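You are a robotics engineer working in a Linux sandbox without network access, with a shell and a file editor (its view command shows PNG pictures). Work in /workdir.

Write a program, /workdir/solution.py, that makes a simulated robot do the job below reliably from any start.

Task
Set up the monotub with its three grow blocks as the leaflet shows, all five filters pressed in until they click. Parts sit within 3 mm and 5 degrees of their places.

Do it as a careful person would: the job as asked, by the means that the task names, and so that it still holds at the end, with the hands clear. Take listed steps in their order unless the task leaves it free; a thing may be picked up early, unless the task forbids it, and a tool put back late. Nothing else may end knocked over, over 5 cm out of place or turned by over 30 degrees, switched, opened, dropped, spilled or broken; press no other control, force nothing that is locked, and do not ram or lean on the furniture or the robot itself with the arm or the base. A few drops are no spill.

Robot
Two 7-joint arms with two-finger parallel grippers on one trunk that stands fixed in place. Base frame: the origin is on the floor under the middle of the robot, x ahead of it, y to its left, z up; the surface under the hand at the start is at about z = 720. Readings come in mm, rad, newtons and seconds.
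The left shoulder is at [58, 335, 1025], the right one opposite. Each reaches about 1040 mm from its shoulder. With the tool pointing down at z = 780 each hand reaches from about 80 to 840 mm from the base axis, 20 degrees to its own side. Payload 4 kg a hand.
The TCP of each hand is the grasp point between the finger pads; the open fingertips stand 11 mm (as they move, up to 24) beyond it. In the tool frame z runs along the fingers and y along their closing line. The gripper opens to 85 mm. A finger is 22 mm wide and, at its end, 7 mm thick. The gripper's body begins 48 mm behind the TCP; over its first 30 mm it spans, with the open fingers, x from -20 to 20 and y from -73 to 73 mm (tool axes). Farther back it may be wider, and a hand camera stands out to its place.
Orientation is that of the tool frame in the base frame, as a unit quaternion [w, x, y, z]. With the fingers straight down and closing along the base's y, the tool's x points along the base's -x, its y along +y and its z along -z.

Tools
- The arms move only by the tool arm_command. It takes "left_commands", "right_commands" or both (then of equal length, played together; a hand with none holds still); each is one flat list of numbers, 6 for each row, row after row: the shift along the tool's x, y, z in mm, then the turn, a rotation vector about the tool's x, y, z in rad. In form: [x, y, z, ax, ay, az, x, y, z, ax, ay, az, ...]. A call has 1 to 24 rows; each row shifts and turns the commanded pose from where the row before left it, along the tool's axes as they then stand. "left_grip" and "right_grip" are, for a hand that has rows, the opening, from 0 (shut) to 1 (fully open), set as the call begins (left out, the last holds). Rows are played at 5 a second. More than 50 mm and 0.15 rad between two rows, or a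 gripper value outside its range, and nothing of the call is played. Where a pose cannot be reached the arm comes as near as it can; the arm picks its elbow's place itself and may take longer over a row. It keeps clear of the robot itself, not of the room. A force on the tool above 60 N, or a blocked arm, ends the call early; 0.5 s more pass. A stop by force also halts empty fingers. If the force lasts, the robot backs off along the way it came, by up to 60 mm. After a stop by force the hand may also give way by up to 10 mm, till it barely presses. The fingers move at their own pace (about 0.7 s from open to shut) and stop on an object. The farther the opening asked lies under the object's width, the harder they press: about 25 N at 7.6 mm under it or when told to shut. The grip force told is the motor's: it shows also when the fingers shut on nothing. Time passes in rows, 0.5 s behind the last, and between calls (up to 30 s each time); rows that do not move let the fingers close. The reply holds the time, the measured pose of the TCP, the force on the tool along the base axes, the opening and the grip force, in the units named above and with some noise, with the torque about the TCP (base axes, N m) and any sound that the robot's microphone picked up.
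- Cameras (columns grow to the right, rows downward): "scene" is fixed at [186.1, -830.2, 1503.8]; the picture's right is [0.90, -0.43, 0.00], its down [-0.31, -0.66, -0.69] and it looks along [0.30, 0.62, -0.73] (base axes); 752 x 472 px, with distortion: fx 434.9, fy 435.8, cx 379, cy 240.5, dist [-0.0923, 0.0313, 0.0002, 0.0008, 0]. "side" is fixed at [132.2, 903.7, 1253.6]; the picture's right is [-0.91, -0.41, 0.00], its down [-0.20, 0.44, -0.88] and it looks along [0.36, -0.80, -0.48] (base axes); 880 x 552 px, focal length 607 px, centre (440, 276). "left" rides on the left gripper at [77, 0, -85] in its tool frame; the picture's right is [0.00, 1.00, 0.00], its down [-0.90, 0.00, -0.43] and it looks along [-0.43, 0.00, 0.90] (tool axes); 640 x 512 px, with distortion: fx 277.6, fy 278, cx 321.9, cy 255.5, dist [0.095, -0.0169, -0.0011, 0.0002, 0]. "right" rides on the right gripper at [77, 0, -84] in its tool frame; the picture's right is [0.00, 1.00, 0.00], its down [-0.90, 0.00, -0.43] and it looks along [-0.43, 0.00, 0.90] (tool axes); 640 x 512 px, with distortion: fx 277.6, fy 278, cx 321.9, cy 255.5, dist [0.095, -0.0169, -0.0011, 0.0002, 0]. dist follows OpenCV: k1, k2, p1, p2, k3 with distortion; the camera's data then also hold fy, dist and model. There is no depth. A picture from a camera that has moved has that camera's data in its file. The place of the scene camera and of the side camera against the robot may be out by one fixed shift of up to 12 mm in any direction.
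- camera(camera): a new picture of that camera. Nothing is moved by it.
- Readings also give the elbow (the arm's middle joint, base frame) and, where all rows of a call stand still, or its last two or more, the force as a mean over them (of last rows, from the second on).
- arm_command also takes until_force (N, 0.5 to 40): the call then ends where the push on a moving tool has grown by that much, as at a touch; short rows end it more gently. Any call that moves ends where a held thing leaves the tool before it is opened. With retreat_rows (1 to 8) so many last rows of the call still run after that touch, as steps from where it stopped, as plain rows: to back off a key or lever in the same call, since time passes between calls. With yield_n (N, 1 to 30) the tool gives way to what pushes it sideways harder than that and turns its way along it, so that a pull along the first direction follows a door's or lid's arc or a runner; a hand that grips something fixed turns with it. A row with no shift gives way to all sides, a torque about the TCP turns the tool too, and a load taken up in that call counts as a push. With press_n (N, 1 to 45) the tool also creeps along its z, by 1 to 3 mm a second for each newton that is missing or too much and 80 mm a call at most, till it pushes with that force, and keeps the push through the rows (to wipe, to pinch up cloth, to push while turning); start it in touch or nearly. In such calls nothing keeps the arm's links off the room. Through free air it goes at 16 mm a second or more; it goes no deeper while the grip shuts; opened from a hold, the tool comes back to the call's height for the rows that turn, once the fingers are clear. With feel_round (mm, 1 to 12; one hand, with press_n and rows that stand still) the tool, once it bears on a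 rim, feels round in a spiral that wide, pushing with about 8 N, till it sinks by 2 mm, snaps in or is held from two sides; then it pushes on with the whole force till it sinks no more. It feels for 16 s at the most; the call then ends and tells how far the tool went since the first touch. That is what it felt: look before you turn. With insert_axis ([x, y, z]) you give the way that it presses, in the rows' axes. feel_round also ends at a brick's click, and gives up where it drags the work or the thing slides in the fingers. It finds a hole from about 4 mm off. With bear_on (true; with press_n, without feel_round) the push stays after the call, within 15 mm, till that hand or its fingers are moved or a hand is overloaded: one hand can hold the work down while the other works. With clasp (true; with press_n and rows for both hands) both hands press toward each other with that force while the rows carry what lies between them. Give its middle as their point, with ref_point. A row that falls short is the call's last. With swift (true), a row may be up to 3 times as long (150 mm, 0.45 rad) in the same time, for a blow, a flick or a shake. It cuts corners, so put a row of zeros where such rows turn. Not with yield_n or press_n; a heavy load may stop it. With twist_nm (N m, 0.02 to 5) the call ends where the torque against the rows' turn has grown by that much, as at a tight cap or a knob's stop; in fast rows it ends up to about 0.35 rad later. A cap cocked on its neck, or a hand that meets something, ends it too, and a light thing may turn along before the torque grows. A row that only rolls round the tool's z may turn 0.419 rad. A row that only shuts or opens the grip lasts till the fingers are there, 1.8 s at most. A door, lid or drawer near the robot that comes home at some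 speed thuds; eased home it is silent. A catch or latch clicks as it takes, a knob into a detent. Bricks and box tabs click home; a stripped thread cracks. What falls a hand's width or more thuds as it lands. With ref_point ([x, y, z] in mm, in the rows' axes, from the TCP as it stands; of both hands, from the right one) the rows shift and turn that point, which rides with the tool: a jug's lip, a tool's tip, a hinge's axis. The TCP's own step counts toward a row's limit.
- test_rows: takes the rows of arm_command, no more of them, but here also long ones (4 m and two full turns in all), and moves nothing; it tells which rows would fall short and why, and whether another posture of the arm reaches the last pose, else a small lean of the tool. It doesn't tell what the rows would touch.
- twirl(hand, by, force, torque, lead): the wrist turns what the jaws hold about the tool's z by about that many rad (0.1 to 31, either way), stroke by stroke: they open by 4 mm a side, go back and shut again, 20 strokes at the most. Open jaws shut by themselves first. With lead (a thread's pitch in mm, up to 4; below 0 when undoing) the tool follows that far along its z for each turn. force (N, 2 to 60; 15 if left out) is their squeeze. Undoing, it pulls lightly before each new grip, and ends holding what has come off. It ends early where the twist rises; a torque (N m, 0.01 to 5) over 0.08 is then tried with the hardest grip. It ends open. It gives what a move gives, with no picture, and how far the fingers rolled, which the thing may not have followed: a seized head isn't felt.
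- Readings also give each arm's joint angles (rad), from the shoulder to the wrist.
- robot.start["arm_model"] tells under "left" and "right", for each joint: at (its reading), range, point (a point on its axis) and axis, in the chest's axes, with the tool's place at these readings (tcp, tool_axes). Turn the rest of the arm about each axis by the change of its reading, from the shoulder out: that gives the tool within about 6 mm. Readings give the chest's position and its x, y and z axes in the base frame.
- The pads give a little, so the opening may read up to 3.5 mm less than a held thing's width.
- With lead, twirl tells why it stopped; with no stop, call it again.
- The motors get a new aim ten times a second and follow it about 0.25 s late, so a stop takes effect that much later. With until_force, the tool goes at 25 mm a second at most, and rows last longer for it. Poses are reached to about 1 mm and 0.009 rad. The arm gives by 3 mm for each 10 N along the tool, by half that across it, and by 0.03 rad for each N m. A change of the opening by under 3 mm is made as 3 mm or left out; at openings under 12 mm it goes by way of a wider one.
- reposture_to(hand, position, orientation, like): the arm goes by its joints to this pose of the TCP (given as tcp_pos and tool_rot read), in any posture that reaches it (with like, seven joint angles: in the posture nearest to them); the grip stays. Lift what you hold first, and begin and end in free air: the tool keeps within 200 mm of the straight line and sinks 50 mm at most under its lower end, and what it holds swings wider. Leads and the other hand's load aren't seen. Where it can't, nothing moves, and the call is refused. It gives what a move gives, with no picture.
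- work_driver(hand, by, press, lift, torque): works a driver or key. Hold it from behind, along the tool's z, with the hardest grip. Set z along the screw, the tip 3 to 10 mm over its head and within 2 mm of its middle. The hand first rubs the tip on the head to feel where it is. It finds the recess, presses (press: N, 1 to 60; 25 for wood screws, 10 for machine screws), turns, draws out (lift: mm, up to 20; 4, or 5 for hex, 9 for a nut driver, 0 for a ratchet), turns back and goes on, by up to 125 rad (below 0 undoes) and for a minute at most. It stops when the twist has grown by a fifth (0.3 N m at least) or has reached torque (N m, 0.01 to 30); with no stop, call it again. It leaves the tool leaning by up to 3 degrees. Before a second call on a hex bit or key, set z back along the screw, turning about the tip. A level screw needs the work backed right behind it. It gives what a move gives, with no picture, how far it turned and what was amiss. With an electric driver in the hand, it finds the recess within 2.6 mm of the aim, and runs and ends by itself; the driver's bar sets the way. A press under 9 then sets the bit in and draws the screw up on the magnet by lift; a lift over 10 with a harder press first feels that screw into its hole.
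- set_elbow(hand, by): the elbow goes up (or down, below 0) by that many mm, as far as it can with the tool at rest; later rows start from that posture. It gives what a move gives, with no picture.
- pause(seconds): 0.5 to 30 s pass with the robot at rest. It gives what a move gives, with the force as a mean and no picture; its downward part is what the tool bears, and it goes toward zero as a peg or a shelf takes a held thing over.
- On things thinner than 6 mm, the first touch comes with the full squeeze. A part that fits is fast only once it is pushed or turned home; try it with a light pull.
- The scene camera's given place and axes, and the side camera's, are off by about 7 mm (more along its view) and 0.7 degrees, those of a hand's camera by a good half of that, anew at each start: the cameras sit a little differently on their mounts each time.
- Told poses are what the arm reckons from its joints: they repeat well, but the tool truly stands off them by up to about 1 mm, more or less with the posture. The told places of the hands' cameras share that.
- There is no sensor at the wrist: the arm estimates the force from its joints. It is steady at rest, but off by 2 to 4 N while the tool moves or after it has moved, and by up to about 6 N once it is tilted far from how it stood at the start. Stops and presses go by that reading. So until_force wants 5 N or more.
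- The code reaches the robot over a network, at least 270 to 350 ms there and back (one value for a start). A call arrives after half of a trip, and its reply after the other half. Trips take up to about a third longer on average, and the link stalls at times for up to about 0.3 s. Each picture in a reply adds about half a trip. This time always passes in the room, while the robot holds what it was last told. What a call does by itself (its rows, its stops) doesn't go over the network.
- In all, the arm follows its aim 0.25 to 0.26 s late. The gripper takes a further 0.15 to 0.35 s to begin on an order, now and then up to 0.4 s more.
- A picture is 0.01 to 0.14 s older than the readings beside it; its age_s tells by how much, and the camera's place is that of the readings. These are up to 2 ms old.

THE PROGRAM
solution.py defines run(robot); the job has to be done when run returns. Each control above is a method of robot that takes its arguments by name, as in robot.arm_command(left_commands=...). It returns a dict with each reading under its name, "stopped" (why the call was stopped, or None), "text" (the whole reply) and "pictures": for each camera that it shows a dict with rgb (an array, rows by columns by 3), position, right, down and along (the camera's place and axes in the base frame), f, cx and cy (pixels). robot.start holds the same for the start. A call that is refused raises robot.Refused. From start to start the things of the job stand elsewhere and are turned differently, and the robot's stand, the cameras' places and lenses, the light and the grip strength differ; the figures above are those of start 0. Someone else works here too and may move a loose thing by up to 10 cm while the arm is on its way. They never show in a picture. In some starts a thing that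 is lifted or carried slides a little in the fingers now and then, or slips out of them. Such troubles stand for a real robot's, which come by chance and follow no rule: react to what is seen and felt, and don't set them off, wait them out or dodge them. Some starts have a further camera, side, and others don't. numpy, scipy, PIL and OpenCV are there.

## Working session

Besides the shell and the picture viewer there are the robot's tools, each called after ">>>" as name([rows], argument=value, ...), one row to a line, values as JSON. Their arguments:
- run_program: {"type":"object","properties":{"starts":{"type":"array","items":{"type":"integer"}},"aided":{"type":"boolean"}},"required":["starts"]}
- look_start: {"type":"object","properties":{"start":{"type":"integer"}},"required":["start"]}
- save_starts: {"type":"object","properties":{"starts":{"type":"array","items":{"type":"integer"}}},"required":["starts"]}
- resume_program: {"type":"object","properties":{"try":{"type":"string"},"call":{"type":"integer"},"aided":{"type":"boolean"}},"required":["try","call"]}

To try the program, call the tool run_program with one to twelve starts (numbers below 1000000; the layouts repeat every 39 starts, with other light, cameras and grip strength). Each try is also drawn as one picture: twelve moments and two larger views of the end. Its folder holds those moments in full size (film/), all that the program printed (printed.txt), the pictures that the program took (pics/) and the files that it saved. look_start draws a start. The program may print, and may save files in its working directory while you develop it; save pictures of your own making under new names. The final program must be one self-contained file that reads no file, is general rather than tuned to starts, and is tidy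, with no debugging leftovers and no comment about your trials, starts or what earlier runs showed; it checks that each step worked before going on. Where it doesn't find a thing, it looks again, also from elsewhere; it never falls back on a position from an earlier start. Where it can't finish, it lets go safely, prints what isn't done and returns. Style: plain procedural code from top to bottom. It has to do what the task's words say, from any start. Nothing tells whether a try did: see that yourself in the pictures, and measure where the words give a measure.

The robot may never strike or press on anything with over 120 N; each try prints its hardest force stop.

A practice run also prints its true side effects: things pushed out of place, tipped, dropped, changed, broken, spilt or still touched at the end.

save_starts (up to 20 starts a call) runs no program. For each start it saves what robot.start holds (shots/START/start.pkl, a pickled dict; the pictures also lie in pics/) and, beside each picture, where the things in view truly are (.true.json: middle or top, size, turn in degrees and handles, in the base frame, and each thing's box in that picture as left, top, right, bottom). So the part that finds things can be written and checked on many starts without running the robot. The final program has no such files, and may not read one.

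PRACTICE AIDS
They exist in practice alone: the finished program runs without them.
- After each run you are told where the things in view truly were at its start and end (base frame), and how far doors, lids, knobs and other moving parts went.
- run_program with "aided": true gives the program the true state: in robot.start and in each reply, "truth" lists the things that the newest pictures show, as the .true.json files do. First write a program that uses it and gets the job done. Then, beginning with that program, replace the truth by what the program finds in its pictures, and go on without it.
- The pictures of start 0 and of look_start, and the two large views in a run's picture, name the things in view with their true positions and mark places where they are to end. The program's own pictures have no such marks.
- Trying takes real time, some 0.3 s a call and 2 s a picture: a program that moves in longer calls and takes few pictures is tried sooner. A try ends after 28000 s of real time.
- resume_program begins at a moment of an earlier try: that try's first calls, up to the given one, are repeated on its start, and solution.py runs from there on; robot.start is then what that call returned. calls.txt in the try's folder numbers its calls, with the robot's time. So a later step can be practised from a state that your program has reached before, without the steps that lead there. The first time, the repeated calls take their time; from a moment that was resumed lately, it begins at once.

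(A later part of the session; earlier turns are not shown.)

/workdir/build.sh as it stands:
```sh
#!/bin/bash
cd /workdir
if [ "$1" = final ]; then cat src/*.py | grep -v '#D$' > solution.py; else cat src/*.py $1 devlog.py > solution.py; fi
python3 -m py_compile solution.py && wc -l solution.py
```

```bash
             if any(plan_take(hand, thing, thing.pose, grip) for hand in HANDS)]
    leans = (0, 33, -33, 90, -90, 125, -125) if thing.kind is BLOCK else (0, 90, -90)
    for attitude in [ry(lean) for lean in leans] + [rx(90), rx(-90), ry(180)]:
        way = grips and plan_move(thing, thing.pose, list(islice(free_seats(thing, attitude), 100)), grips)
        if way:
            return way
    return None


def plan_step(things, seats):
    """The best way to bring one of some things to a seat, or else a step nearer to it."""
    ways = [plan_move(thing, thing.pose, seats) for thing in things]
    way = cheapest([way for way in ways if way], lambda way: apart(way.thing.pose, KIT.tub.pose)[0] / 30)
    for thing in things:
        way = way or (tilt_of(thing.pose) < 45 and plan_relay(thing, seats)) or plan_turn(thing)
    return way


def cells_of(points):
    return np.int32(np.clip(points[:, :2] / 10 + (0, 100), 0, 199))


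def terrain(floor, *but):
    """The heights of what stands on the table, widened by a margin, in cells of 10 mm.

    Behind the kit, where the leaflet leans, they rise as well.
    """
    behind = KIT.area[0, KIT.area[0, :, 0] > 0.3]
    beyond = (np.mgrid[0:2000:10, -1000:1000:10].transpose(1, 2, 0) @ behind[:, :2].T + behind[:, 3]).max(axis=2)
    heights = np.float32(TABLE + np.clip(1.4 * (beyond - 40), floor, 270))
    for thing in KIT.things:
        if not any(thing is other for other in but):
            points = carry(thing.pose, thing.kind.edges[:, 0])
            outline = cv2.convexHull(cells_of(points)[:, ::-1].copy())
            heights = np.maximum(heights, cv2.fillConvexPoly(0 * heights, outline, points[:, 2].max()))
    return cv2.dilate(heights, np.ones((7, 7)))


def headroom(heights, points):
    """How far the points stand above the terrain, less a margin."""
    return (points[:, 2] - heights[tuple(cells_of(points).T)]).min() - 22


def posts_for(hand, target, place, heights):
    """The ways for a hand to have its camera at or above a place, with a target well in view."""
    posts = []
    for yaw, pitch in product(range(0, 360, 30), range(-30, 46, 15)):
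        tool = viewpoint(place, yaw, pitch)
        tool = raised(tool, max(-headroom(heights, carry(tool, gripper_skin(OPEN)[::7])), 0))
        x, y, z = unit(carry(inv(tool @ MOUNT), target))
        if z > 0.85 and y < 0.1:
            posts.append(Record(cost=strain(hand, tool) + (x / 0.2) ** 2 + (y / 0.2 + 0.5) ** 2, hand=hand, tool=tool))
    return posts


E
cat > src/f_act.py <<'E'
# ---------------------------------------------------------------- getting about

PARKED = {hand: at(380, 500 * SIDE[hand], 1020) @ pointing(180) for hand in HANDS}


def follow(hand):
    """Lets what a hand holds go along with it, and checks that it is still held."""
    thing = BOT.held[hand]
    if thing:
        thing.pose = BOT.tool[hand] @ inv(thing.grip)
        if width_of(hand) < thing.width - 4 or 'left the tool' in str(BOT.reply['stopped']):
            BOT.held[hand], thing.pose = None, NOWHERE
            expect(False, f'the {thing.kind.name} slipped out of the fingers')


def go(hand, *poses, **options):
    ended = move({hand: poses}, **options)
    follow(hand)
    return ended


def creep(hand, *poses, step=5.0, force=8):
    """Moves slowly and stops at a touch. Tells whether the hand got to the last pose."""
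    go(hand, *poses, step=step, until_force=force)
    return apart(BOT.tool[hand], poses[-1])[0] < 3


def close_in(hand, pose):
    """Corrects the place of a hand that is nearly at a pose till it is there."""
    for _ in range(4):
        distance, angle = apart(BOT.tool[hand], pose)
        if distance < 0.7 and angle < 0.4:
            return
        go(hand, pose, step=3)


def travel(hand, pose, opening=None):
    """Goes to a pose over whatever is in between. A load is carried slowly and no higher than it has to be."""
    thing, points = BOT.held[hand], gripper_skin(round(max(width_of(hand), opening or 0)))[::3]
    if thing:
        points = np.r_[points, carry(inv(thing.grip), thing.kind.edges[:, 0])]
    step, way = 25 if thing else 40, []
    if max(apart(BOT.tool[hand], pose)) > 12:
        heights = terrain(0 if thing and all(map(known, KIT.things)) else 130, thing)
        path = path_through(hand, [pose], step)
        places = np.array([some[:3, 3] for some in path])
        needs = places[:, 2] - [headroom(heights, carry(some, points)) for some in path]
        needs[[0, -1]] = np.maximum(needs, places[:, 2])[[0, -1]]
        levels = (needs - 0.7 * norm(places[:, None, :2] - places[:, :2], axis=2)).max(axis=1)
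        way = [raised(some, level - some[2, 3]) for some, level in zip(path, levels)]
    expect(go(hand, *way, pose, step=1.25 * step - 1, opening=opening), 'the way was blocked')


def park(hand):
    if apart(BOT.tool[hand], PARKED[hand])[0] > 20:
        travel(hand, PARKED[hand], OPEN)


def rise(hand, height):
    """Draws a hand out along its fingers and then straight up to a height."""
    clear = shifted(BOT.tool[hand], 45 * way_out(BOT.tool[hand]))
    go(hand, clear, step=15)
    go(hand, raised(clear, max(height - clear[2, 3], 0)))


# ---------------------------------------------------------------- looking over the table

def tour():
    """Pictures of the whole table from above, each time from other places."""
    shift = np.array([(0, 0, 0), (-70, 60, -30), (50, -40, 20)][KIT.tours % 3])
    KIT.tours += 1
    views = []
    for hand in HANDS:
        if BOT.tool[hand][2, 3] < 980:
            park(hand)
    for place, pitch in (((560, 480, 1150), 5), ((720, 270, 1150), 30)):
        move({hand: [viewpoint((place + shift) * (1, SIDE[hand], 1), 180, pitch)] for hand in HANDS}, opening=OPEN)
        views += [look(hand) for hand in HANDS]
    for hand in HANDS:
        post = viewpoint(((560, 90, 1170) + shift) * (1, SIDE[hand], 1), 90 * SIDE[hand], 20)
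        move({hand: [post], OTHER[hand]: [PARKED[OTHER[hand]]]})
        views.append(look(hand))
    return views


def views_round(place, radius):
    """Close pictures, from four sides, of something at a place."""
    views, distance, heights = [], 70 + 0.85 * radius, terrain(130)
    for side in spokes(4, 0.5):
        eye = place + distance * np.r_[side, 1.5]
        post = cheapest([post for hand in HANDS for post in posts_for(hand, place, eye, heights)],
                        lambda post: 5 * (views != [] and post.hand != views[-1].hand))
        if post:
            park(OTHER[post.hand])
            travel(post.hand, post.tool, OPEN)
            views.append(look(post.hand))
    return views


def examine(thing, overview):
    """Finds a thing that may have fallen, wherever and however it lies."""
    thing.pose = NOWHERE
    for place in sightings(thing, overview):
        views = views_round(place, thing.kind.radius)
        result = len(views) > 1 and fit_fallen(thing, views, place)
        if result and result.share > thing.kind.sure - 0.12:
            settle(thing, result.pose)
            if tilt_of(thing.pose) < 5 and thing.pose[2, 3] < TABLE + 3:
                thing.pose = at(*thing.pose[:2, 3], TABLE) @ rz(heading(thing.pose[:3, 0]))
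            note('EXAMINED', thing.kind.name, show(thing.pose), round(result.share, 2))  #D
            return


def find_all(views, things):
    """Finds things again, or anew where they stand upright. Loose ones that are not found are nowhere."""
    for thing in things:
        if not (known(thing) and locate(thing, views)):
            result = search(thing, views, (620, -40), (400, 820))
            if result:
                settle(thing, result.pose)
            elif not thing.placed:
                thing.pose = NOWHERE


def survey(*doubtful):
    """Looks for everything on the table again, closely for the doubtful things and those not found."""
    loose = [thing for thing in KIT.things if not thing.placed]
    views = tour()
    for thing in doubtful:
        thing.pose = NOWHERE
    find_all(views, [KIT.top] + [thing for thing in loose if not any(thing is other for other in doubtful)])
    for thing in loose:
        if not known(thing):
            examine(thing, views)


def first_survey():
    """Calibrates the hand cameras on the fingers and the things, and finds the things."""
    views = [view_of(hand, BOT.robot.start['pictures'][hand]) for hand in HANDS] + tour()
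    for view in views[2:4]:
        find_pads(view)
    calibrate(views, [], (3, 2, 2, 1.5))
    for some in (KIT.things[:3], KIT.things[3:]):
        find_all(views, some)
        calibrate(views, list(filter(known, KIT.things)), (4, 3, 2, 2, 1.5))
    for _ in range(2):
        if not all(map(known, KIT.things)):
            more = tour()
            find_all(more, [thing for thing in KIT.things if not known(thing)])
            views += more
    expect(known(KIT.tub), 'the tub cannot be found')
    found = list(filter(known, KIT.things))
    feet = np.concatenate([carry(thing.pose, thing.kind.edges[:, 0])[:, :2] for thing in found])
    KIT.area = np.insert(ConvexHull(feet).equations, 2, 0, axis=1)[None]
    patterns = [speckles(thing.pose, views, solids_of(found, thing)) for thing in found if thing.kind is BLOCK]
    KIT.speckles = [pattern for pattern in patterns if pattern is not None]
    note('survey', [(t.kind.name, show(t.pose)) for t in KIT.things], [show(inv(MOUNT) @ BOT.mount[h]) for h in HANDS])  #D


def stays(thing, view):
    """Finds a thing again, from higher up if need be. Tells whether it still is where it was."""
    hand, before = view.hand, thing.pose
    sure = locate(thing, [view]) > thing.kind.sure
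    if not sure:
        rise(hand, 1080)
        expect(locate(thing, [look(hand)]), f'the {thing.kind.name} is not where it was')
    distance, angle = apart(before, thing.pose)
    if distance > 8 or (angle > 6 and thing.kind.period):
        return False
    if not sure:
        go(hand, shifted(view.tool, 45 * way_out(view.tool)))
        creep(hand, view.tool)
    return True


def watch(hand):
    """A picture of the tub's rim, best from a corner, past the big part that the other hand holds over it."""
    posts, heights, target = [], terrain(130), carry(KIT.tub.pose, (0, 0, 60))
    for side in spokes(24):
        for post in posts_for(hand, target, carry(KIT.tub.pose, (*300 * side, 290)), heights):
            post.cost += 12 * (side[0] ** 2 - side[1] ** 2) ** 2
            posts.append(post)
    post = cheapest(posts, lambda post: crowding(hand, post.tool, BOT.tool[OTHER[hand]]))
    expect(post, 'there is no place to watch the tub from')
    travel(hand, post.tool, OPEN)
    return look(hand)


# ---------------------------------------------------------------- taking and putting

def take(way):
    """Takes a thing as planned, looking at it on the way down. Tells False if it has been moved."""
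    hand, thing, grip = way.hand, way.thing, way.grip
    outward = way_out(thing.pose @ way.take.like @ grip.tool)
    note('take', thing.kind.name, hand, tool_angles(hand, thing.pose @ way.take.tool).round(), round(way.cost, 1), way.take.opening)  #D
    park(OTHER[hand])
    travel(hand, shifted(thing.pose @ way.take.tool, 110 * outward), OPEN)
    if not stays(thing, look(hand)):
        return False
    go(hand, shifted(thing.pose @ way.take.tool, 45 * outward), opening=way.take.opening, rest=3)
    if not stays(thing, look(hand)):
        return False
    arrived = creep(hand, thing.pose @ way.take.tool)
    if not stays(thing, look(hand)):
        rise(hand, 0)
        return False
    expect(arrived, f'something is in the way at the {thing.kind.name}')
    excess = set_grip(hand, grip.width - 12) - grip.width
    note('width', width_of(hand))  #D
    expect(-3.6 < excess < (12 if thing.kind is GRID else 3), f'the fingers missed the {thing.kind.name}')
    in_wall = thing.kind is VENT and any(apart(KIT.tub.pose @ vent, thing.pose)[0] < 25 for vent in VENTS)
    outward = thing.pose[:3, 0] if in_wall else UP
    thing.grip, thing.width, BOT.held[hand] = grip.tool, grip.width, thing
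    go(hand, shifted(BOT.tool[hand], 40 * outward), step=8)
    expect(find_in_hand(thing, look(hand)), f'the {thing.kind.name} cannot be made out in the fingers')
    return True


def let_go(hand, way):
    """Opens a hand and draws it up, clear of what it held."""
    BOT.held[hand] = None
    set_grip(hand, way.opening)
    if way.seat.by_wall:
        target = parting(place_of(way.seat), BOT.tool[hand], way.opening)
        go(hand, halfway(BOT.tool[hand], target), step=2)
        go(hand, target, step=1)
    go(hand, shifted(BOT.tool[hand], 40 * way_out(BOT.tool[hand])), step=10)


def set_aside(hand, seats):
    """Sets the held thing down on the table, feeling for it. Tells whether its pose is sure."""
    thing = BOT.held[hand]
    way = plan_put(hand, thing, seats, thing.grip, thing.width)
    expect(way, f'there is no room to set the {thing.kind.name} down')
    goal = KIT.table.pose @ way.local
    note('aside', show(goal), tool_angles(hand, goal @ thing.grip).round(), round(way.cost, 1))  #D
    travel(hand, raised(goal, 35) @ thing.grip)
    seen = find_in_hand(thing, look(hand))
    arrived = creep(hand, goal @ thing.grip, step=3)
    let_go(hand, way)
    thing.pose = goal
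    return seen and arrived and tilt_of(way.seat.lean) < 1


def aim(hand, seats, offset):
    """Brings the held thing to an offset from the best of its seats, and looks at both. Returns the way."""
    thing = BOT.held[hand]
    big = thing.kind.radius > 100
    for _ in range(4):
        way = plan_put(hand, thing, seats, thing.grip, thing.width)
        expect(way, f'the {thing.kind.name} cannot be put in its place as it is held')
        held = place_of(way.seat) @ offset @ inv(way.seat.local) @ way.local
        travel(hand, raised(held, way.seat.entry + 20) @ thing.grip)
        view, tub, grip = look(hand), KIT.tub.pose, thing.grip
        still = stays(KIT.top, watch(OTHER[hand]) if big else view)
        expect(find_in_hand(thing, view), f'the {thing.kind.name} cannot be made out in the fingers')
        follow(hand)
        if still and apart(grip, thing.grip)[1] < 5:
            if big and apart(tub, KIT.tub.pose)[0] < 2.5:
                settle(KIT.tub, halfway(tub, KIT.tub.pose))
            note('put', thing.kind.name, tool_angles(hand, way.seat.base.pose @ way.local @ thing.grip).round(), round(way.cost, 1))  #D
            return way
        park(OTHER[hand])
    raise Setback('things do not keep still')


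def lower(hand, goal, entry):
    """Lowers the held thing from the height entry to a pose. Tells whether it got there."""
    thing = BOT.held[hand]
    if entry > 50:
        go(hand, raised(goal, entry) @ thing.grip, step=10)
        if not creep(hand, raised(goal, 20) @ thing.grip):
            return False
        find_in_hand(thing, look(hand))
        entry = 16
    go(hand, raised(goal, entry) @ thing.grip, step=10)
    close_in(hand, raised(goal, entry) @ thing.grip)
    if creep(hand, raised(goal, 2.5) @ thing.grip, step=3) and not BOT.reply['stopped']:
        close_in(hand, raised(goal, 2.5) @ thing.grip)
        creep(hand, goal @ thing.grip, step=1)
    note('lowered', show(inv(goal) @ thing.pose), force_on(hand))  #D
    return thing.pose[2, 3] - goal[2, 3] < 3.5


def press(shifts):
    """Pushes on in small steps till there is a click, then eases off. Tells whether it clicked."""
    hand = list(shifts)[0]
    before, steps = force_on(hand), 0

    def push():
        return (before - force_on(hand)) @ unit(shifts[hand])
    while 'snap' not in BOT.heard and steps < 18 and push() < 34:
        nudge(shifts)
        steps += 1
    note('pressed', steps, BOT.heard, [force_on(h) for h in shifts])  #D
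    while push() > 2 and steps > 0:
        back = min(max(int(push() / 5), 1), steps)
        nudge({name: -back * shift for name, shift in shifts.items()})
        steps -= back
    follow(hand)
    return 'snap' in BOT.heard


def put_in(hand, seats):
    """Lowers the held thing into one of its seats; the fan filter is pressed home."""
    thing = BOT.held[hand]
    for _ in range(3):
        way = aim(hand, seats, at())
        goal, BOT.heard = way.seat.base.pose @ way.local, ''
        if thing.kind is CAP:
            done = thing.clicked = lower(hand, raised(goal, 2.5), way.seat.entry) and press({hand: -1.2 * UP})
        else:
            done = lower(hand, goal, way.seat.entry)
        if done:
            let_go(hand, way)
            thing.pose = place_of(way.seat)
            return
        go(hand, raised(goal, way.seat.entry) @ thing.grip, step=12)
    expect(False, f'the {thing.kind.name} does not go into its place')


def brace(hand, grip):
    """Pinches a wall of the tub. Tells False if the tub has been moved."""
    travel(hand, raised(KIT.tub.pose @ grip, 60), 30)
    if not stays(KIT.tub, look(hand)):
        return False
    expect(creep(hand, raised(KIT.tub.pose @ grip, 35), KIT.tub.pose @ grip), 'something is in the way at the wall')
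    expect(0.8 < set_grip(hand, 0) < 6, 'the fingers missed the wall')
    return True


def unbrace(hand):
    set_grip(hand, width_of(hand) + 18)
    rise(hand, 0)
    park(hand)


def enter_vent(hand, goal):
    """Brings the held filter's stem into a vent and presses it home. Tells whether it clicked."""
    thing, outward = BOT.held[hand], goal[:3, 0]
    before, nearly, home = (shifted(goal, gap * outward) @ thing.grip for gap in (40, 20, 1))
    go(hand, raised(before, 60), step=20)
    expect(creep(hand, before, nearly), 'something is in the way at the vent')
    go(hand, nearly)
    BOT.heard = ''
    creep(hand, home, step=1.5)
    note('entered', show(inv(goal) @ thing.pose), force_on(hand))  #D
    if (thing.pose - goal)[:3, 3] @ outward > 5:
        send({hand: []}, 4, press_n=10, feel_round=4, insert_axis=(-outward @ BOT.tool[hand][:3, :3]).tolist())
        follow(hand)
        note('felt', show(inv(goal) @ thing.pose), force_on(hand), BOT.reply['text'][:300])  #D
    if (thing.pose - goal)[:3, 3] @ outward < 5 and press({hand: -1.2 * outward, OTHER[hand]: 1.2 * outward}):
        return True
    creep(hand, shifted(BOT.tool[hand], 35 * outward), step=3, force=20)
    return (thing.pose - goal)[:3, 3] @ outward < 12


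def push_in(hand, seats):
    """Pushes the held filter into a vent till it clicks, while the other hand holds the tub."""
    thing, helper = BOT.held[hand], OTHER[hand]
    for _ in range(3):
        way = aim(hand, seats, at(55) if thing.grip[0, 0] < 0 else at(10, 0, 45))
        if not brace(helper, way.brace.tool):
            park(helper)
            continue
        view = look(hand)
        expect(locate(KIT.tub, [view]) and find_in_hand(thing, view), 'the filter or its vent cannot be seen')
        goal = KIT.tub.pose @ way.local
        thing.clicked = enter_vent(hand, goal)
        if thing.clicked:
            BOT.held[hand], thing.pose = None, goal
            set_grip(hand, way.opening)
            go(hand, shifted(BOT.tool[hand], 12 * goal[:3, 0]), step=12)
        go(hand, raised(shifted(goal, 40 * goal[:3, 0]), 30) @ thing.grip, step=12)
        unbrace(helper)
        if thing.clicked:
            return
    expect(False, 'the vent filter does not click')


def look_at_seat(hand, thing):
    """Measures a thing that has been let go in its seat, and what it sits on."""
    go(hand, raised(BOT.tool[hand], 125 if thing.kind.radius > 50 else 25), opening=OPEN)
    view, before = look(hand), KIT.top.pose
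    if thing.kind is not LID:
        expect(locate(KIT.top, [view]), 'the tub is not where it was')
    pose = KIT.top.pose @ inv(before) @ thing.pose
    result = fit_thing(thing, pose, [view], PERCHED)
    note('SITS', thing.kind.name, show(inv(pose) @ result.pose), round(result.share, 2), result.count)  #D
    expect(result.share > thing.kind.sure - 0.1, f'the {thing.kind.name} is not where it was put')
    if thing.kind is not VENT and abs(result.pose - pose)[2, 3] < 4.5 and tilt_of(result.pose) < 4:
        result = fit_thing(thing, pose, [view])
        note('LEVEL', thing.kind.name, show(inv(pose) @ result.pose), round(result.share, 2), result.count)  #D
    thing.pose = result.pose


def seated(thing, seat):
    """Whether a thing is in a seat. A filter must have clicked, and then sits fast."""
    kind, error = thing.kind, inv(place_of(seat)) @ thing.pose
    shift = carry(error, kind.middle) - kind.middle
    if kind is VENT or kind is CAP:
        return thing.clicked and norm(shift) < 6
    askew = min(apart(error @ like, at())[1] for like in kind.likenesses) if kind.period else tilt_of(error)
    return norm(shift[:2]) < {GRID.name: 1.6, BLOCK.name: 2.8}.get(kind.name, 4) and abs(shift[2]) < 3 and askew < 3.5


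# ---------------------------------------------------------------- the job

def free_hands():
    """Takes the empty hands out of the way, and sets down what the others hold."""
    for hand in HANDS:
        if not BOT.held[hand] and apart(BOT.tool[hand], PARKED[hand])[0] > 20:
            set_grip(hand, width_of(hand) + 16)
            rise(hand, 1000)
            park(hand)
    for hand in HANDS:
        if BOT.held[hand]:
            thing = BOT.held[hand]
            lying = [attitude for attitude in (at(), ry(90), ry(-90), rx(90), rx(-90), ry(180))
                     if max((attitude @ like @ inv(thing.pose))[2, 2] for like in thing.kind.likenesses) > 0.6]
            set_aside(hand, [seat for attitude in lying for seat in islice(free_seats(thing, attitude), 300)])


def install(kind, seats):
    """Brings a part of a kind into one of its seats, trying again where something goes wrong."""
    things = [thing for thing in KIT.things if thing.kind is kind and not thing.placed]
    doubtful = None
    for _ in range(12):
        try:
            if doubtful is not None:
                free_hands()
                survey(*doubtful)
            doubtful = []
            if not any(seated(thing, seat) for thing, seat in product(things, seats)):
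                way = plan_step(list(filter(known, things)), seats)
                expect(way, f'no {kind.name} is found that can be brought to its place')
                doubtful = [way.thing]
                if not take(way):
                    doubtful = None
                elif way.put.seat.base is KIT.table:
                    doubtful = None if set_aside(way.hand, [way.put.seat]) else doubtful
                else:
                    (push_in if kind is VENT else put_in)(way.hand, seats)
                    look_at_seat(way.hand, way.thing)
                    doubtful = None
            for thing, seat in product(things, seats):
                if seated(thing, seat):
                    thing.placed = True
                    return thing
        except Setback as setback:
            print(f'Looking again, as {setback}.')
    raise Setback(f'the {kind.name} could not be put in its place')


def assemble():
    """The steps of the leaflet. The grid goes in a little toward the first block, which pushes it back."""
    grid = install(GRID, [seat_of(KIT.tub, at(-1, 0, 4), 135)])
    for pocket in POCKETS:
        install(BLOCK, block_seats(grid, pocket))
    for vent in sorted(VENTS, key=lambda vent: -(KIT.tub.pose @ vent)[0, 3]):
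        install(VENT, vent_seats(vent))
    KIT.top = install(LID, [seat_of(KIT.tub, at(z=120) @ rz(yaw), 18) for yaw in (0, 180)])
    install(NOZZLE, [seat_of(KIT.top, at(*NOZZLE_HOLE, 5), 22)])
    install(GAUGE, [seat_of(KIT.top, at(*GAUGE_HOLE, 6), 22)])
    fan = install(FAN, [seat_of(KIT.top, at(*FAN_HOLE, 14), 18)])
    install(CAP, [seat_of(fan, at(z=18), 16)])


def begin(robot):
    BOT.robot, BOT.tool, BOT.heard = robot, {}, ''
    BOT.gain = {hand: np.ones(3) for hand in HANDS}
    BOT.mount = {hand: MOUNT for hand in HANDS}
    BOT.held = {hand: None for hand in HANDS}
    keep(robot.start)
    KIT.things = [Record(kind=kind, pose=NOWHERE, placed=kind is TUB, clicked=False) for kind in PARTS]
    KIT.tub = KIT.top = KIT.things[0]
    KIT.table = Record(pose=at(z=TABLE))
    KIT.area, KIT.tours = np.array([[(1, 0, 0, -900)]]), 0


def run(robot):
    begin(robot)
    for step in (lambda: (first_survey(), assemble()), free_hands):
        try:
            step()
        except Setback as setback:
            print(f'Stopping, as {setback}.')
    undone = [thing.kind.name for thing in KIT.things if not thing.placed]
    print('Not in place: ' + ', '.join(undone) + '.' if undone else 'The monotub is set up.')
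E
sed -i 's/max(KIT.speckles @ pattern)) \/ 2/max([0] + [pattern @ other for other in KIT.speckles])) \/ 2/; s/(KIT.speckles @ pattern).round(2)/(np.array(KIT.speckles) @ pattern).round(2)/' src/d_track.py
cat > tmp/t5.py <<'E'
import sys; sys.path.insert(0,'/workdir')
from off import *
def things_of(s):
    T=layout(s); th=[Record(kind=NAMES[t['name']],pose=truth_pose(t),placed=t['name']=='monotub') for t in T]
    tub=[t for t in th if t.kind is TUB][0]
    for t in th:
        if t.kind is VENT:
            t.pose=t.pose@rz(-62)
            if t.pose[:2,0]@(t.pose[:2,3]-tub.pose[:2,3])<0: t.pose=t.pose@rz(180)
    KIT.things,KIT.tub=th,tub; KIT.top=tub; KIT.table=Record(pose=at(z=TABLE))
    feet = np.concatenate([carry(thing.pose, thing.kind.edges[:, 0])[:, :2] for thing in th])
    KIT.area = np.insert(ConvexHull(feet).equations, 2, 0, axis=1)[None]
def desc(p):
    if not p: return 'NONE'
    a=tool_angles(p.hand,p.thing.pose@p.take.tool)
    return f'{p.hand[0]}{p.take.cost:.0f}+{p.put.cost:.0f}'+('N' if p.take.opening-p.grip.width<7 else '')+('(relay)' if p.put.seat.base is KIT.table else '')
if __name__=='__main__':
  for s in map(int,sys.argv[1:]):
    things_of(s); out=[]; t0=time.time()
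    def install(kind,seats):
        ts=[t for t in KIT.things if t.kind is kind and not t.placed]
        for _ in range(3):
            p=plan_step(ts,seats); out.append(kind.name[:2]+' '+desc(p))
            t=p.thing if p else ts[0]; seat=p.put.seat if p else seats[0]
            t.pose=place_of(seat)
            if seat.base is not KIT.table: break
        if kind.radius>100 and p:
            h=OTHER[p.hand]; tool=raised(seat.base.pose@p.put.local,seat.entry+20)@p.grip.tool; keep_=t.pose; t.pose=tool@inv(p.grip.tool)
            posts, heights, target = [], terrain(130), carry(KIT.tub.pose, (0, 0, 60))
            for side in spokes(24):
                for post in posts_for(h, target, carry(KIT.tub.pose, (*300 * side, 290)), heights):
                    post.cost += 12 * (side[0] ** 2 - side[1] ** 2) ** 2; post.side=side
                    posts.append(post)
            post = cheapest(posts, lambda post: crowding(h, post.tool, tool)); t.pose=keep_
            out.append('W%.0f/%.0f/z%.0f'%(post.cost,heading(post.side),post.tool[2,3]) if post else 'WNONE')
        t.placed=True
        return t
    import off; off.install=install; off.assemble()
    print(s,' '.join(out),'%.0fs'%(time.time()-t0),flush=True)
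E
sed -i 's/ BOT.skins={};//' off.py; export OPENBLAS_NUM_THREADS=1; (python3 tmp/t5.py $(seq 0 19) > tmp/o1.txt 2>&1 &  python3 tmp/t5.py $(seq 20 38) > tmp/o2.txt 2>&1; wait); cat tmp/o1.txt tmp/o2.txt
```

```text
0 dr l0+0 W1/45/z975 gr l0+6 gr l0+5 gr l0+0 ve r0+0 ve l0+1 ve r0+0 ve l0+1 li r0+0 W4/135/z975 mi r0+1 hu r0+1 fa r0+0 fa r0+0 22s
1 dr l0+1 W1/45/z975 gr l0+6 gr l0+6 gr l0+1 ve r1+0 ve l0+1 ve r0+0 ve r3+28 li r0+0 W5/135/z975 mi r0+0 hu r0+0 fa r0+0 fa r0+0 16s
2 dr l1+1 W7/-135/z975 gr l0+6 gr l0+5 gr l0+0 ve l1+20 ve l0+10 ve r0+4 ve r0+6 li r0+1 W4/135/z975 mi r0+2 hu r0+1 fa r0+1 fa r0+1 13s
3 dr l0+1 W7/45/z975 gr l0+7 gr l0+6 gr l0+1 ve l0+16 ve l0+14 ve r0+5 ve r0+22 li r0+0 W7/-135/z975 mi r0+0 hu r0+0 fa r0+0 fa r0+0 9s
4 dr l0+2 W1/-135/z975 gr r2+6 gr l0+6 gr l0+2 ve l1+1 ve r0+2 ve l0+0 ve r6+2 li r0+0 W8/-30/z975 mi r0+0 hu r0+0 fa r0+0 fa r0+0 9s
5 dr l0+0 W0/135/z975 gr l0+7 gr l1+5 gr l0+1 ve r0+7 ve r3+1 ve l1+1 ve r1+14 li r0+0 W5/-45/z975 mi r0+0 hu r0+0 fa r0+0 fa r0+0 18s
6 dr l0+0 W4/30/z975 gr l0+6 gr l0+5 gr l0+0 ve r0+0 ve l0+1 ve r0+0 ve l0+1 li r0+0 W3/-135/z975 mi l2+0 hu l0+0 fa r0+0 fa r0+0 19s
7 dr l0+1 W1/135/z975 gr l0+8 gr l0+5 gr l0+1 ve r1+0 ve r1+0 ve l0+1 ve r0+25 li r0+0 W2/45/z975 mi r0+0 hu r0+0 fa r0+0 fa r0+0 17s
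8 dr l0+0 W0/45/z975 gr l0+6 gr l0+5 gr l0+0 ve l1+7 ve l2+0 ve r0+1 ve l0+20 li r0+1 W1/-135/z975 mi r0+2 hu r0+1 fa r0+0 fa r0+0 12s
9 dr l0+1 W2/-45/z975 gr l0+6 gr l0+6 gr l0+1 ve r1+0 ve l1+2 ve r0+0 ve r0+28 li r0+0 W5/150/z975 mi r0+0 hu r0+0 fa r0+0 fa r0+0 13s
10 dr l0+0 W7/45/z975 gr l0+6 gr l0+5 gr l0+0 ve r0+0 ve l1+1 ve r5+1 ve l8+1 li r0+0 W4/135/z975 mi r0+1 hu l2+0 fa r0+0 fa r0+0 26s
11 dr l0+1 W1/135/z975 gr r2+6 gr l0+5 gr l0+2 ve r0+0 ve l0+1 ve r1+0 ve l7+8 li r0+0 W5/-30/z975 mi r0+0 hu r0+0 fa r0+0 fa r0+0 14s
12 dr l0+0 W1/-135/z975 gr l0+7 gr l0+5 gr l0+0 ve l0+0 ve r0+1 ve l2+0 ve r1+1 li r0+0 W5/45/z975 mi r0+1 hu r0+1 fa r0+0 fa r0+0 23s
13 dr l0+0 W0/-135/z975 gr l0+6 gr l0+5 gr l0+0 ve l3+14 ve l18+0N ve r0+1 ve r6+1 li r0+0 W1/45/z975 mi r0+1 hu r0+0 fa r2+0 fa r0+0 15s
14 dr l0+0 W1/-135/z975 gr l0+6 gr l0+5 gr l0+0 ve l0+1 ve l0+0 ve r2+1 ve r0+1 li r0+0 W4/45/z975 mi r0+0 hu r0+0 fa r0+1 fa r0+1 12s
15 dr l0+0 W0/45/z975 gr l0+6 gr l0+6 gr l0+1 ve l0+0 ve r0+1 ve l0+0 ve r0+1 li r0+0 W5/-135/z975 mi r0+0 hu r0+0 fa r0+0 fa r0+0 18s
16 dr l1+0 W3/30/z975 gr l0+6 gr l0+5 gr l0+0 ve r0+0 ve l0+1 ve r0+0 ve l0+1 li r0+0 W5/-135/z975 mi r0+1 hu r0+1 fa r0+0 fa r0+0 20s
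17 dr l0+1 W2/-135/z975 gr r1+6 gr l0+5 gr l0+1 ve l0+0 ve r1+1 ve l0+0 ve r0+1 li r0+0 W7/-30/z975 mi r0+0 hu r0+0 fa r0+0 fa r0+0 14s
18 dr l0+0 W0/45/z975 gr l0+6 gr r1+5 gr l0+0 ve l0+0 ve r0+1 ve l0+0 ve r2+1 li r0+0 W3/-135/z975 mi r0+1 hu r0+1 fa r1+0 fa r0+0 23s
19 dr l3+2 W7/-45/z975 gr l0+6 gr l0+7 gr l0+1 ve r0+14 ve r6+0 ve l0+1 ve l0+1 li r0+0 W5/150/z975 mi r0+0 hu r0+1 fa r0+0 fa r0+0 7s
20 dr l0+0 W11/-120/z975 gr l0+6 gr l0+5 gr l0+0 ve l0+22 ve l0+11 ve r0+5 ve r0+8 li r0+1 W3/135/z975 mi r0+1 hu l1+0 fa r0+4 fa r0+2 15s
21 dr l12+2 W2/-45/z975 gr l0+7 gr l0+7 gr l0+2 ve r0+0 ve l0+1 ve r0+0 ve r0+20 li r0+0 W8/-150/z975 mi r0+0 hu r0+0 fa r0+0 fa r0+0 10s
22 dr l0+1 W4/-135/z975 gr l0+7 gr l0+6 gr l0+1 ve r1+2 ve r1+2 ve r3+3 ve r0+3 li r0+0 W5/45/z975 mi r0+0 hu r0+0 fa r0+0 fa r0+0 16s
23 dr l0+1 W1/45/z975 gr l1+7 gr l0+6 gr l0+1 ve r1+4 ve r0+3 ve l0+4 ve l1+2 li r0+0 W4/-135/z975 mi r0+0 hu r0+0 fa r0+0 fa r0+0 22s
24 dr l0+0 W5/45/z975 gr l0+6 gr l0+5 gr l0+0 ve l2+10 ve r1+15 ve l0+6 ve r8+6 li r0+0 W5/-45/z975 mi r0+0 hu r0+1 fa r0+0 fa r0+0 10s
25 dr l2+1 W5/120/z975 gr r3+6 gr l0+6 gr l0+2 ve r0+9 ve r1+4 ve l0+2 ve r0+15 li r0+0 W7/-45/z975 mi r0+0 hu r0+0 fa r0+0 fa r0+0 12s
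26 dr l0+0 W1/45/z975 gr l0+6 gr l0+5 gr l0+0 ve l0+0 ve r0+1 ve l1+0 ve r0+1 li r0+0 W4/-135/z975 mi r0+1 hu l0+0 fa r0+0 fa r0+0 24s
27 dr l0+0 W1/45/z975 gr l0+6 gr l0+6 gr l0+1 ve r1+0 ve l0+2 ve r0+0 ve l0+1 li r0+0 W4/135/z975 mi r2+0 hu r0+0 fa r0+0 fa r0+0 22s
28 dr l12+0 W1/45/z975 gr l1+6 gr l0+5 gr l0+0 ve l0+0 ve l1+0 ve r0+1 ve r0+1 li r0+0 W2/-135/z975 mi r0+1 hu r0+1 fa r0+0 fa r0+0 11s
29 dr l0+0 W1/45/z975 gr l0+6 gr l0+5 gr l0+0 ve r0+1 ve l0+1 ve r0+0 ve l0+1 li r0+0 W4/135/z975 mi r0+1 hu r0+1 fa r0+0 fa r0+0 18s
30 dr l0+0 W3/-45/z975 gr l0+6 gr l0+6 gr l0+1 ve l0+0 ve r1+1 ve l0+0 ve r0+1 li r0+0 W4/-135/z975 mi r0+1 hu r0+0 fa r0+0 fa r0+0 9s
31 dr l0+0 W2/45/z975 gr l0+6 gr l0+6 gr l0+1 ve l2+0 ve l0+0 ve r0+1 ve r0+1 li r0+0 W3/-135/z975 mi r0+1 hu r0+0 fa r0+0 fa r0+0 17s
32 dr l1+0 W7/30/z975 gr l3+6 gr l0+5 gr l0+0 ve r0+0 ve l0+1 ve r0+0 ve l0+1 li r0+0 W4/-135/z975 mi r0+1 hu r0+1 fa r0+0 fa r0+0 15s
33 dr l0+0 W1/-45/z975 gr l0+6 gr l0+6 gr l0+1 ve r0+0 ve r0+0 ve l0+1 ve l0+1 li r0+0 W2/-135/z975 mi r0+0 hu r0+0 fa r0+0 fa r0+0 13s
34 dr l4+0 W8/-45/z975 gr l0+6 gr l0+5 gr l0+0 ve r0+0 ve l0+1 ve r0+0 ve l0+1 li r0+0 W5/-135/z975 mi r0+1 hu r0+1 fa r0+0 fa r0+0 17s
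35 dr l0+0 W6/-120/z975 gr l0+6 gr l0+5 gr l0+0 ve l0+3 ve r0+3 ve l1+4 ve r0+2 li r0+0 W5/135/z975 mi r0+0 hu r0+1 fa r0+0 fa r0+0 20s
36 dr l12+1 W4/120/z975 gr l0+9 gr l0+6 gr l0+2 ve r0+15 ve r0+3 ve l0+2 ve l0+3 li r0+0 W5/-45/z975 mi r0+0 hu r0+0 fa r0+0 fa r0+0 16s
37 dr l0+2 W0/-45/z975 gr r2+6 gr l0+7 gr l0+2 ve r0+1 ve r0+2 ve l0+2 ve l0+3 li r0+0 W6/135/z975 mi r0+0 hu r0+0 fa r0+0 fa r0+0 17s
38 dr l9+2 W7/30/z975 gr l0+6 gr l0+7 gr l0+1 ve r0+0 ve l1+2 ve r1+0 ve r0+28 li r0+0 W7/150/z975 mi r0+0 hu r0+0 fa r0+0 fa r0+0 15s
```

```bash
cd /workdir && ./build.sh && python3 -m pyflakes solution.py 2>&1 | head; awk 'length>120 && !/#D$/ {print FILENAME": "FNR": "length}' src/*.py
```

```text
1727 solution.py
python3.13: No module named pyflakes
src/c_vision.py: 215: 122
src/c_vision.py: 238: 123
src/d_track.py: 129: 131
src/e_plan.py: 108: 125
```

>>> run_program(starts=[0,4,7], aided=true)

```text
start 0: the program ran to its end; ended at 1301 s after 626 calls; force stops 0; side effects: none; picture: runs/016_start0/film.png
truly, at the start (base frame, mm): monotub middle [450.0, 0.0, 785.0], turned -90.0 degrees; drain grid middle [756.0, 162.0, 740.0], turned 58.0 degrees; grow block middle [412.0, 497.0, 750.0], turned 166.0 degrees; grow block middle [574.0, 477.0, 750.0], turned -55.0 degrees; grow block middle [448.0, 364.0, 750.0], turned -91.0 degrees; monotub lid middle [629.0, -335.0, 740.0], turned -94.0 degrees; humidity gauge middle [316.0, -377.0, 733.0], turned -142.0 degrees; mist nozzle middle [386.0, -586.0, 742.0], turned -163.0 degrees; air fan middle [421.0, -381.0, 732.0], turned 77.0 degrees; vent filter middle [410.0, 236.0, 738.0], turned -24.0 degrees; vent filter middle [398.0, 183.0, 738.0], turned -22.0 degrees; vent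 filter middle [408.0, -294.0, 738.0], turned -58.0 degrees; vent filter middle [425.0, -234.0, 738.0], turned -60.0 degrees; fan filter middle [405.0, -496.0, 729.0], turned 117.0 degrees
truly, at the end (base frame, mm): monotub middle [450.0, 0.0, 785.0], turned -90.0 degrees; drain grid middle [450.0, -1.0, 744.0], turned 90.0 degrees; grow block middle [450.0, 0.0, 762.0], turned 90.0 degrees; grow block middle [449.0, -81.0, 762.0], turned -90.0 degrees; grow block middle [451.0, 84.0, 762.0], turned -90.0 degrees; monotub lid middle [451.0, 1.0, 860.0], turned -90.0 degrees; humidity gauge middle [493.0, 89.0, 859.0], turned -107.0 degrees; mist nozzle middle [401.0, 88.0, 867.0], turned 137.0 degrees; air fan middle [451.0, -84.0, 866.0], turned 90.0 degrees; vent filter middle [405.0, 158.0, 812.0], turned 178.0 degrees; vent filter middle [495.0, 157.0, 812.0], turned 1.0 degrees; vent filter middle [404.0, -158.0, 812.0], turned 180.0 degrees; vent filter middle [494.0, -158.0, 812.0], turned 0.0 degrees; fan filter middle [451.0, -84.0, 881.0], turned -141.0 degrees
Looking again, as the humidity gauge slipped out of the fingers.
Looking again, as no humidity gauge is found that can be brought to its place.
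Looking again, as the fingers missed the humidity gauge.
solution.py:1633: UserWarning: Gimbal lock detected. Setting third angle to zero since it is not possible to uniquely determine all angles.
  doubtful = None if set_aside(way.hand, [way.put.seat]) else doubtful
Looking again, as the fan filter slipped out of the fingers.
The monotub is set up.
cpu 211.8 calls 626

start 4: the program ran to its end; ended at 786 s after 421 calls; force stops 0; side effects: none; picture: runs/016_start4/film.png
truly, at the start (base frame, mm): monotub middle [459.0, -216.0, 785.0], turned 82.0 degrees; drain grid middle [687.0, 139.0, 740.0], turned 120.0 degrees; grow block middle [446.0, 306.0, 750.0], turned -97.0 degrees; grow block middle [505.0, 413.0, 750.0], turned 79.0 degrees; grow block middle [414.0, 185.0, 750.0], turned 143.0 degrees; monotub lid middle [634.0, -566.0, 740.0], turned -88.0 degrees; humidity gauge middle [706.0, -299.0, 733.0], turned 160.0 degrees; mist nozzle middle [459.0, -505.0, 742.0], turned -110.0 degrees; air fan middle [471.0, -766.0, 732.0], turned -166.0 degrees; vent filter middle [389.0, 58.0, 738.0], turned -42.0 degrees; vent filter middle [393.0, -11.0, 738.0], turned -39.0 degrees; vent filter middle [422.0, -410.0, 738.0], turned -23.0 degrees; vent filter middle [486.0, -442.0, 738.0], turned -19.0 degrees; fan filter middle [328.0, -429.0, 729.0], turned -7.0 degrees
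truly, at the end (base frame, mm): monotub middle [460.0, -214.0, 785.0], turned 82.0 degrees; drain grid middle [460.0, -214.0, 744.0], turned 82.0 degrees; grow block middle [473.0, -133.0, 762.0], turned -99.0 degrees; grow block middle [461.0, -214.0, 762.0], turned 82.0 degrees; grow block middle [448.0, -296.0, 762.0], turned 82.0 degrees; monotub lid middle [458.0, -212.0, 860.0], turned -98.0 degrees; humidity gauge middle [512.0, -130.0, 859.0], turned -104.0 degrees; mist nozzle middle [421.0, -117.0, 867.0], turned -14.0 degrees; air fan middle [446.0, -295.0, 866.0], turned -8.0 degrees; vent filter middle [438.0, -51.0, 812.0], turned -8.0 degrees; vent filter middle [527.0, -64.0, 812.0], turned 171.0 degrees; vent filter middle [481.0, -377.0, 812.0], turned 165.0 degrees; vent filter middle [392.0, -364.0, 812.0], turned -7.0 degrees; fan filter middle [446.0, -295.0, 881.0], turned 75.0 degrees
The monotub is set up.
cpu 54.9 calls 421

start 7: the program ran to its end; ended at 1935 s after 872 calls; force stops 0; side effects: none; picture: runs/016_start7/film.png
truly, at the start (base frame, mm): monotub middle [488.0, -102.0, 785.0], turned 116.0 degrees; drain grid middle [639.0, 295.0, 740.0], turned 133.0 degrees; grow block middle [372.0, 427.0, 750.0], turned -91.0 degrees; grow block middle [359.0, 316.0, 750.0], turned -96.0 degrees; grow block middle [366.0, 222.0, 750.0], turned -90.0 degrees; monotub lid middle [578.0, -446.0, 740.0], turned -89.0 degrees; humidity gauge middle [442.0, -717.0, 733.0], turned -45.0 degrees; mist nozzle middle [314.0, -307.0, 742.0], turned -86.0 degrees; air fan middle [405.0, -493.0, 732.0], turned 75.0 degrees; vent filter middle [326.0, 132.0, 738.0], turned -43.0 degrees; vent filter middle [419.0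, 123.0, 738.0], turned -21.0 degrees; vent filter middle [354.0, -375.0, 738.0], turned -31.0 degrees; vent filter middle [411.0, -318.0, 738.0], turned -58.0 degrees; fan filter middle [302.0, -448.0, 729.0], turned -60.0 degrees; leaflet middle [835.0, -383.0, 853.0], turned -92.0 degrees
truly, at the end (base frame, mm): monotub middle [488.0, -99.0, 785.0], turned 116.0 degrees; drain grid middle [488.0, -100.0, 744.0], turned 116.0 degrees; grow block middle [488.0, -98.0, 762.0], turned -64.0 degrees; grow block middle [523.0, -171.0, 762.0], turned -64.0 degrees; grow block middle [451.0, -24.0, 762.0], turned -64.0 degrees; monotub lid middle [489.0, -98.0, 860.0], turned -63.0 degrees; humidity gauge middle [487.0, 0.0, 859.0], turned 173.0 degrees; mist nozzle middle [404.0, -42.0, 867.0], turned 31.0 degrees; air fan middle [527.0, -174.0, 866.0], turned 117.0 degrees; vent filter middle [378.0, 22.0, 812.0], turned -154.0 degrees; vent filter middle [518.0, -261.0, 812.0], turned 25.0 degrees; vent filter middle [458.0, 62.0, 812.0], turned 26.0 degrees; vent filter middle [599.0, -221.0, 812.0], turned -154.0 degrees; fan filter middle [527.0, -174.0, 881.0], turned -124.0 degrees
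Looking again, as the drain grid slipped out of the fingers.
Looking again, as no drain grid is found that can be brought to its place.
Looking again, as the filter or its vent cannot be seen.
Looking again, as no vent filter is found that can be brought to its place.
Looking again, as the filter or its vent cannot be seen.
Looking again, as no vent filter is found that can be brought to its place.
Looking again, as the filter or its vent cannot be seen.
Looking again, as no vent filter is found that can be brought to its place.
Looking again, as the filter or its vent cannot be seen.
Looking again, as no vent filter is found that can be brought to its place.
The monotub is set up.
cpu 178.2 calls 872
```

```bash
cd /workdir && awk '/take humidity/{f=1} f' runs/016_start0/log.txt | grep -v 'locate\|trim' | cut -c1-260 | head -90
```

```text
355 t686 take humidity gauge right [-195.  -10.    0.] 14.6 68
359 t693 search humidity gauge ('(349.5 -326.8 720.0 | -0.0 -0.0 -1.7)', (0.9), (1.56), 95)
359 t693 take humidity gauge right [-197.   -5.    0.] 12.4 68
366 t704 width 49.6
368 t706 in hand humidity gauge (0.1 0.1 -0.6 | 0.4 1.0 -0.1) 0.75 97
369 t706 HEARD thud
369 t709 stopped stopped in row 7 (right hand): the held thing left the tool; the commanded pose is now the {'right': ('(383.6 -233.5 909.3 | 179.6 5.3 -23.5)', array([ 2.2,  0.6, -0.7]))}
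369 t709 SETBACK the humidity gauge slipped out of the fingers
383 t731 sightings [(0.33, array([ 406., -204.,  733.])), (0.33, array([ 810., -474.,  766.])), (0.29, array([ 798., -462.,  799.])), (0.26, array([ 824., -490.,  733.])), (0.25, array([444., -74., 799.])), (0.24, array([ 828., -472.,  799.]))] [[406.0, -204.0
392 t757 tumble (409.5 -190.6 735.7 | -78.4 11.7 163.8) 0.27 0.87
392 t757 tumble (405.6 -189.8 740.0 | -82.2 11.8 178.3) 0.33 0.88
392 t757 tumble (404.5 -217.8 745.1 | 106.1 -25.6 174.8) 0.34 0.87
392 t757 tumble (404.2 -218.6 746.2 | 114.2 -26.1 166.5) 0.4 0.87
392 t757 tumble (403.6 -217.1 746.5 | 107.0 -25.9 170.0) 0.3 0.87
392 t757 tumble (402.2 -188.4 737.2 | -82.1 13.5 -164.0) 0.31 0.88
398 t771 tumble (829.4 -474.2 747.2 | 63.9 61.3 8.1) 0.13 1.0
398 t771 tumble (828.5 -475.4 747.2 | 56.2 65.4 2.3) 0.13 1.0
398 t771 tumble (827.3 -478.6 751.5 | 76.9 72.7 31.7) 0.14 1.0
398 t771 tumble (830.2 -473.3 745.2 | -66.5 -53.1 -175.2) 0.13 1.0
398 t771 tumble (830.9 -474.1 745.1 | 81.5 2.9 20.8) 0.17 1.0
398 t771 tumble (830.1 -472.9 748.4 | -75.7 10.7 -147.0) 0.13 1.0
406 t790 tumble (443.6 -75.9 834.5 | -60.5 1.0 -109.6) 0.25 0.74
406 t790 tumble (466.4 -86.0 843.5 | -82.4 32.8 118.8) 0.24 0.72
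406 t790 tumble (447.9 -100.1 839.9 | -94.4 -17.3 -7.4) 0.35 0.74
406 t790 tumble (447.5 -100.7 839.9 | -95.8 -21.5 -7.7) 0.35 0.74
406 t790 tumble (460.6 -92.4 838.0 | 74.1 -17.4 -126.4) 0.29 0.72
406 t790 tumble (446.0 -101.1 839.4 | -96.2 -18.1 -13.0) 0.42 0.73
406 t790 SETBACK no humidity gauge is found that can be brought to its place
420 t816 search humidity gauge ('(407.5 -205.4 720.0 | 0.0 0.0 1.5)', (0.61), (0.81), 162)
420 t816 take humidity gauge right [-254.  -10.    0.] 8.4 68
423 t827 search humidity gauge None
430 t839 search humidity gauge None
437 t852 search humidity gauge None
443 t865 width 44.5
443 t865 SETBACK the fingers missed the humidity gauge
457 t889 sightings [(0.28, array([ 406., -208.,  733.])), (0.28, array([ 826., -492.,  733.])), (0.28, array([ 820., -474.,  766.])), (0.24, array([ 794., -306.,  865.])), (0.24, array([ 800., -412.,  865.])), (0.23, array([ 418., -230.,  766.]))] [[406.0, -20
466 t917 tumble (397.7 -189.4 737.2 | -79.0 14.2 -151.7) 0.28 0.89
466 t917 tumble (404.6 -188.8 735.6 | -78.5 13.7 177.4) 0.34 0.89
466 t917 tumble (400.5 -201.5 746.2 | 179.4 -0.5 -103.3) 0.88 0.89
466 t917 tumble (401.9 -218.9 746.1 | 110.6 -27.6 163.9) 0.28 0.88
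466 t917 tumble (403.1 -217.1 743.1 | 109.8 -28.3 173.3) 0.34 0.88
466 t917 tumble (402.2 -189.3 739.4 | -82.9 11.8 -174.7) 0.3 0.89
466 t917 EXAMINED humidity gauge (400.5 -201.5 746.2 | 179.4 -0.5 -103.3) 0.88
466 t917 take humidity gauge right [-104.   45.   -1.] 53.0 68
473 t961 search humidity gauge ('(400.2 -201.9 720.0 | -0.0 0.0 -0.0)', (0.5), (0.81), 80)
479 t974 width 49.3
481 t976 in hand humidity gauge (-0.8 0.2 1.2 | 1.0 -0.7 1.0) 0.69 80
481 t976 aside (380.0 -213.0 745.0 | -90.0 90.0 0.0) [-269.  -44.    0.] 25.4
484 t988 in hand humidity gauge (1.0 -0.4 0.1 | -0.6 -2.7 -0.7) 0.68 76
501 t1021 sightings [(0.74, array([ 388., -238.,  733.])), (0.32, array([ 810., -474.,  766.])), (0.29, array([ 796., -462.,  799.])), (0.28, array([ 398., -230.,  766.])), (0.26, array([ 400., -264.,  766.])), (0.26, array([ 822., -490.,  733.]))] [[388.0, -2
509 t1046 tumble (381.5 -225.7 737.3 | -67.4 27.1 -133.1) 0.38 0.98
509 t1046 tumble (384.4 -224.3 736.6 | -65.0 28.7 -145.5) 0.39 0.98
509 t1046 tumble (380.1 -221.9 743.4 | 111.4 -28.3 18.2) 0.56 0.97
509 t1046 tumble (376.2 -235.3 731.7 | 43.4 -33.6 106.8) 0.41 0.97
509 t1046 tumble (390.7 -249.9 736.5 | 65.1 -12.7 -163.3) 0.37 0.97
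509 t1046 tumble (401.7 -240.1 736.2 | -65.7 29.6 96.3) 0.35 0.98
509 t1046 EXAMINED humidity gauge (380.1 -221.9 743.4 | 111.4 -28.3 18.2) 0.56
509 t1046 take humidity gauge right [-241.  -19.    0.] 12.8 68
511 t1079 search humidity gauge ('(388.3 -236.9 720.0 | -0.0 -0.0 0.4)', (0.87), (1.56), 93)
511 t1079 take humidity gauge right [-240.    0.   -0.] 9.0 68
518 t1090 width 49.6
520 t1092 in hand humidity gauge (0.6 -0.1 0.0 | -0.2 0.4 -0.0) 0.82 95
523 t1099 in hand humidity gauge (0.1 -0.0 -0.1 | 0.1 0.1 -0.0) 0.81 95
523 t1099 put humidity gauge [-90.  -1.  -0.] 0.9
526 t1105 lowered (-0.5 0.7 1.0 | -0.0 0.1 0.1) [1.7 0.5 2. ]
530 t1111 SITS humidity gauge (-0.5 0.5 0.6 | 0.2 0.8 0.7) 0.94 84
530 t1111 LEVEL humidity gauge (0.0 0.5 0.0 | -0.0 0.0 2.5) 0.94 84
530 t1111 take fan right [-103.   -0.    0.] 12.7 68
537 t1124 width 50.1
539 t1126 in hand fan (1.4 -0.1 3.7 | 0.1 -1.4 0.2) 0.64 101
541 t1131 in hand fan (-0.3 -0.0 0.5 | -0.3 -0.1 -0.3) 0.58 101
541 t1131 put fan [-90.   2.  -0.] 0.0
548 t1142 lowered (-0.0 -0.3 -0.1 | -0.1 -0.3 -0.3) [1.3 1.2 0.3]
552 t1148 SITS fan (-1.8 0.0 2.6 | -0.6 1.1 -0.4) 0.69 101
552 t1148 LEVEL fan (0.0 -0.1 -0.0 | 0.0 -0.0 0.2) 0.68 101
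552 t1148 take fan filter right [-151.   -0.    0.] 16.5 67.5
559 t1160 width 50.1
561 t1162 in hand fan filter (-0.7 -0.1 0.9 | -0.2 -0.7 -0.0) 0.86 84
562 t1165 stopped stopped in row 7 (right hand): the held thing left the tool; the commanded pose is now the {'right': ('(418.9 -368.8 809.5 | 179.7 -0.1 47.8)', array([ 3.2, -0.1, -0.9]))}
562 t1165 SETBACK the fan filter slipped out of the fingers
576 t1188 sightings [(0.7, array([ 412., -440.,  729.])), (0.35, array([ 428., -440.,  762.])), (0.33, array([ 444., -438.,  795.])), (0.31, array([ 428., -410.,  762.])), (0.28, array([ 456., -436.,  828.])), (0.25, array([ 444., -380.,  795.]))] [[412.0, -44
584 t1211 tumble (416.4 -446.7 729.6 | -49.7 -13.9 29.3) 0.31 0.91
584 t1211 tumble (416.0 -445.4 727.4 | 22.3 34.7 145.9) 0.39 0.91
584 t1211 tumble (410.0 -443.4 742.6 | 174.7 14.1 -154.4) 0.53 0.94
584 t1211 tumble (412.7 -447.3 733.8 | -49.8 -24.4 -0.7) 0.26 0.9
584 t1211 tumble (416.8 -445.2 744.5 | 156.1 6.6 -125.7) 0.55 0.9
584 t1211 tumble (412.1 -447.3 730.7 | -47.4 -13.4 -4.0) 0.29 0.91
584 t1211 EXAMINED fan filter (410.0 -443.4 742.6 | 174.7 14.1 -154.4) 0.53
584 t1211 take fan filter right [-138.  -30.   -2.] 32.4 67.5
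586 t1239 search fan filter ('(413.0 -440.1 720.0 | 0.0 0.0 -0.2)', (0.86), (1.52), 84)
```

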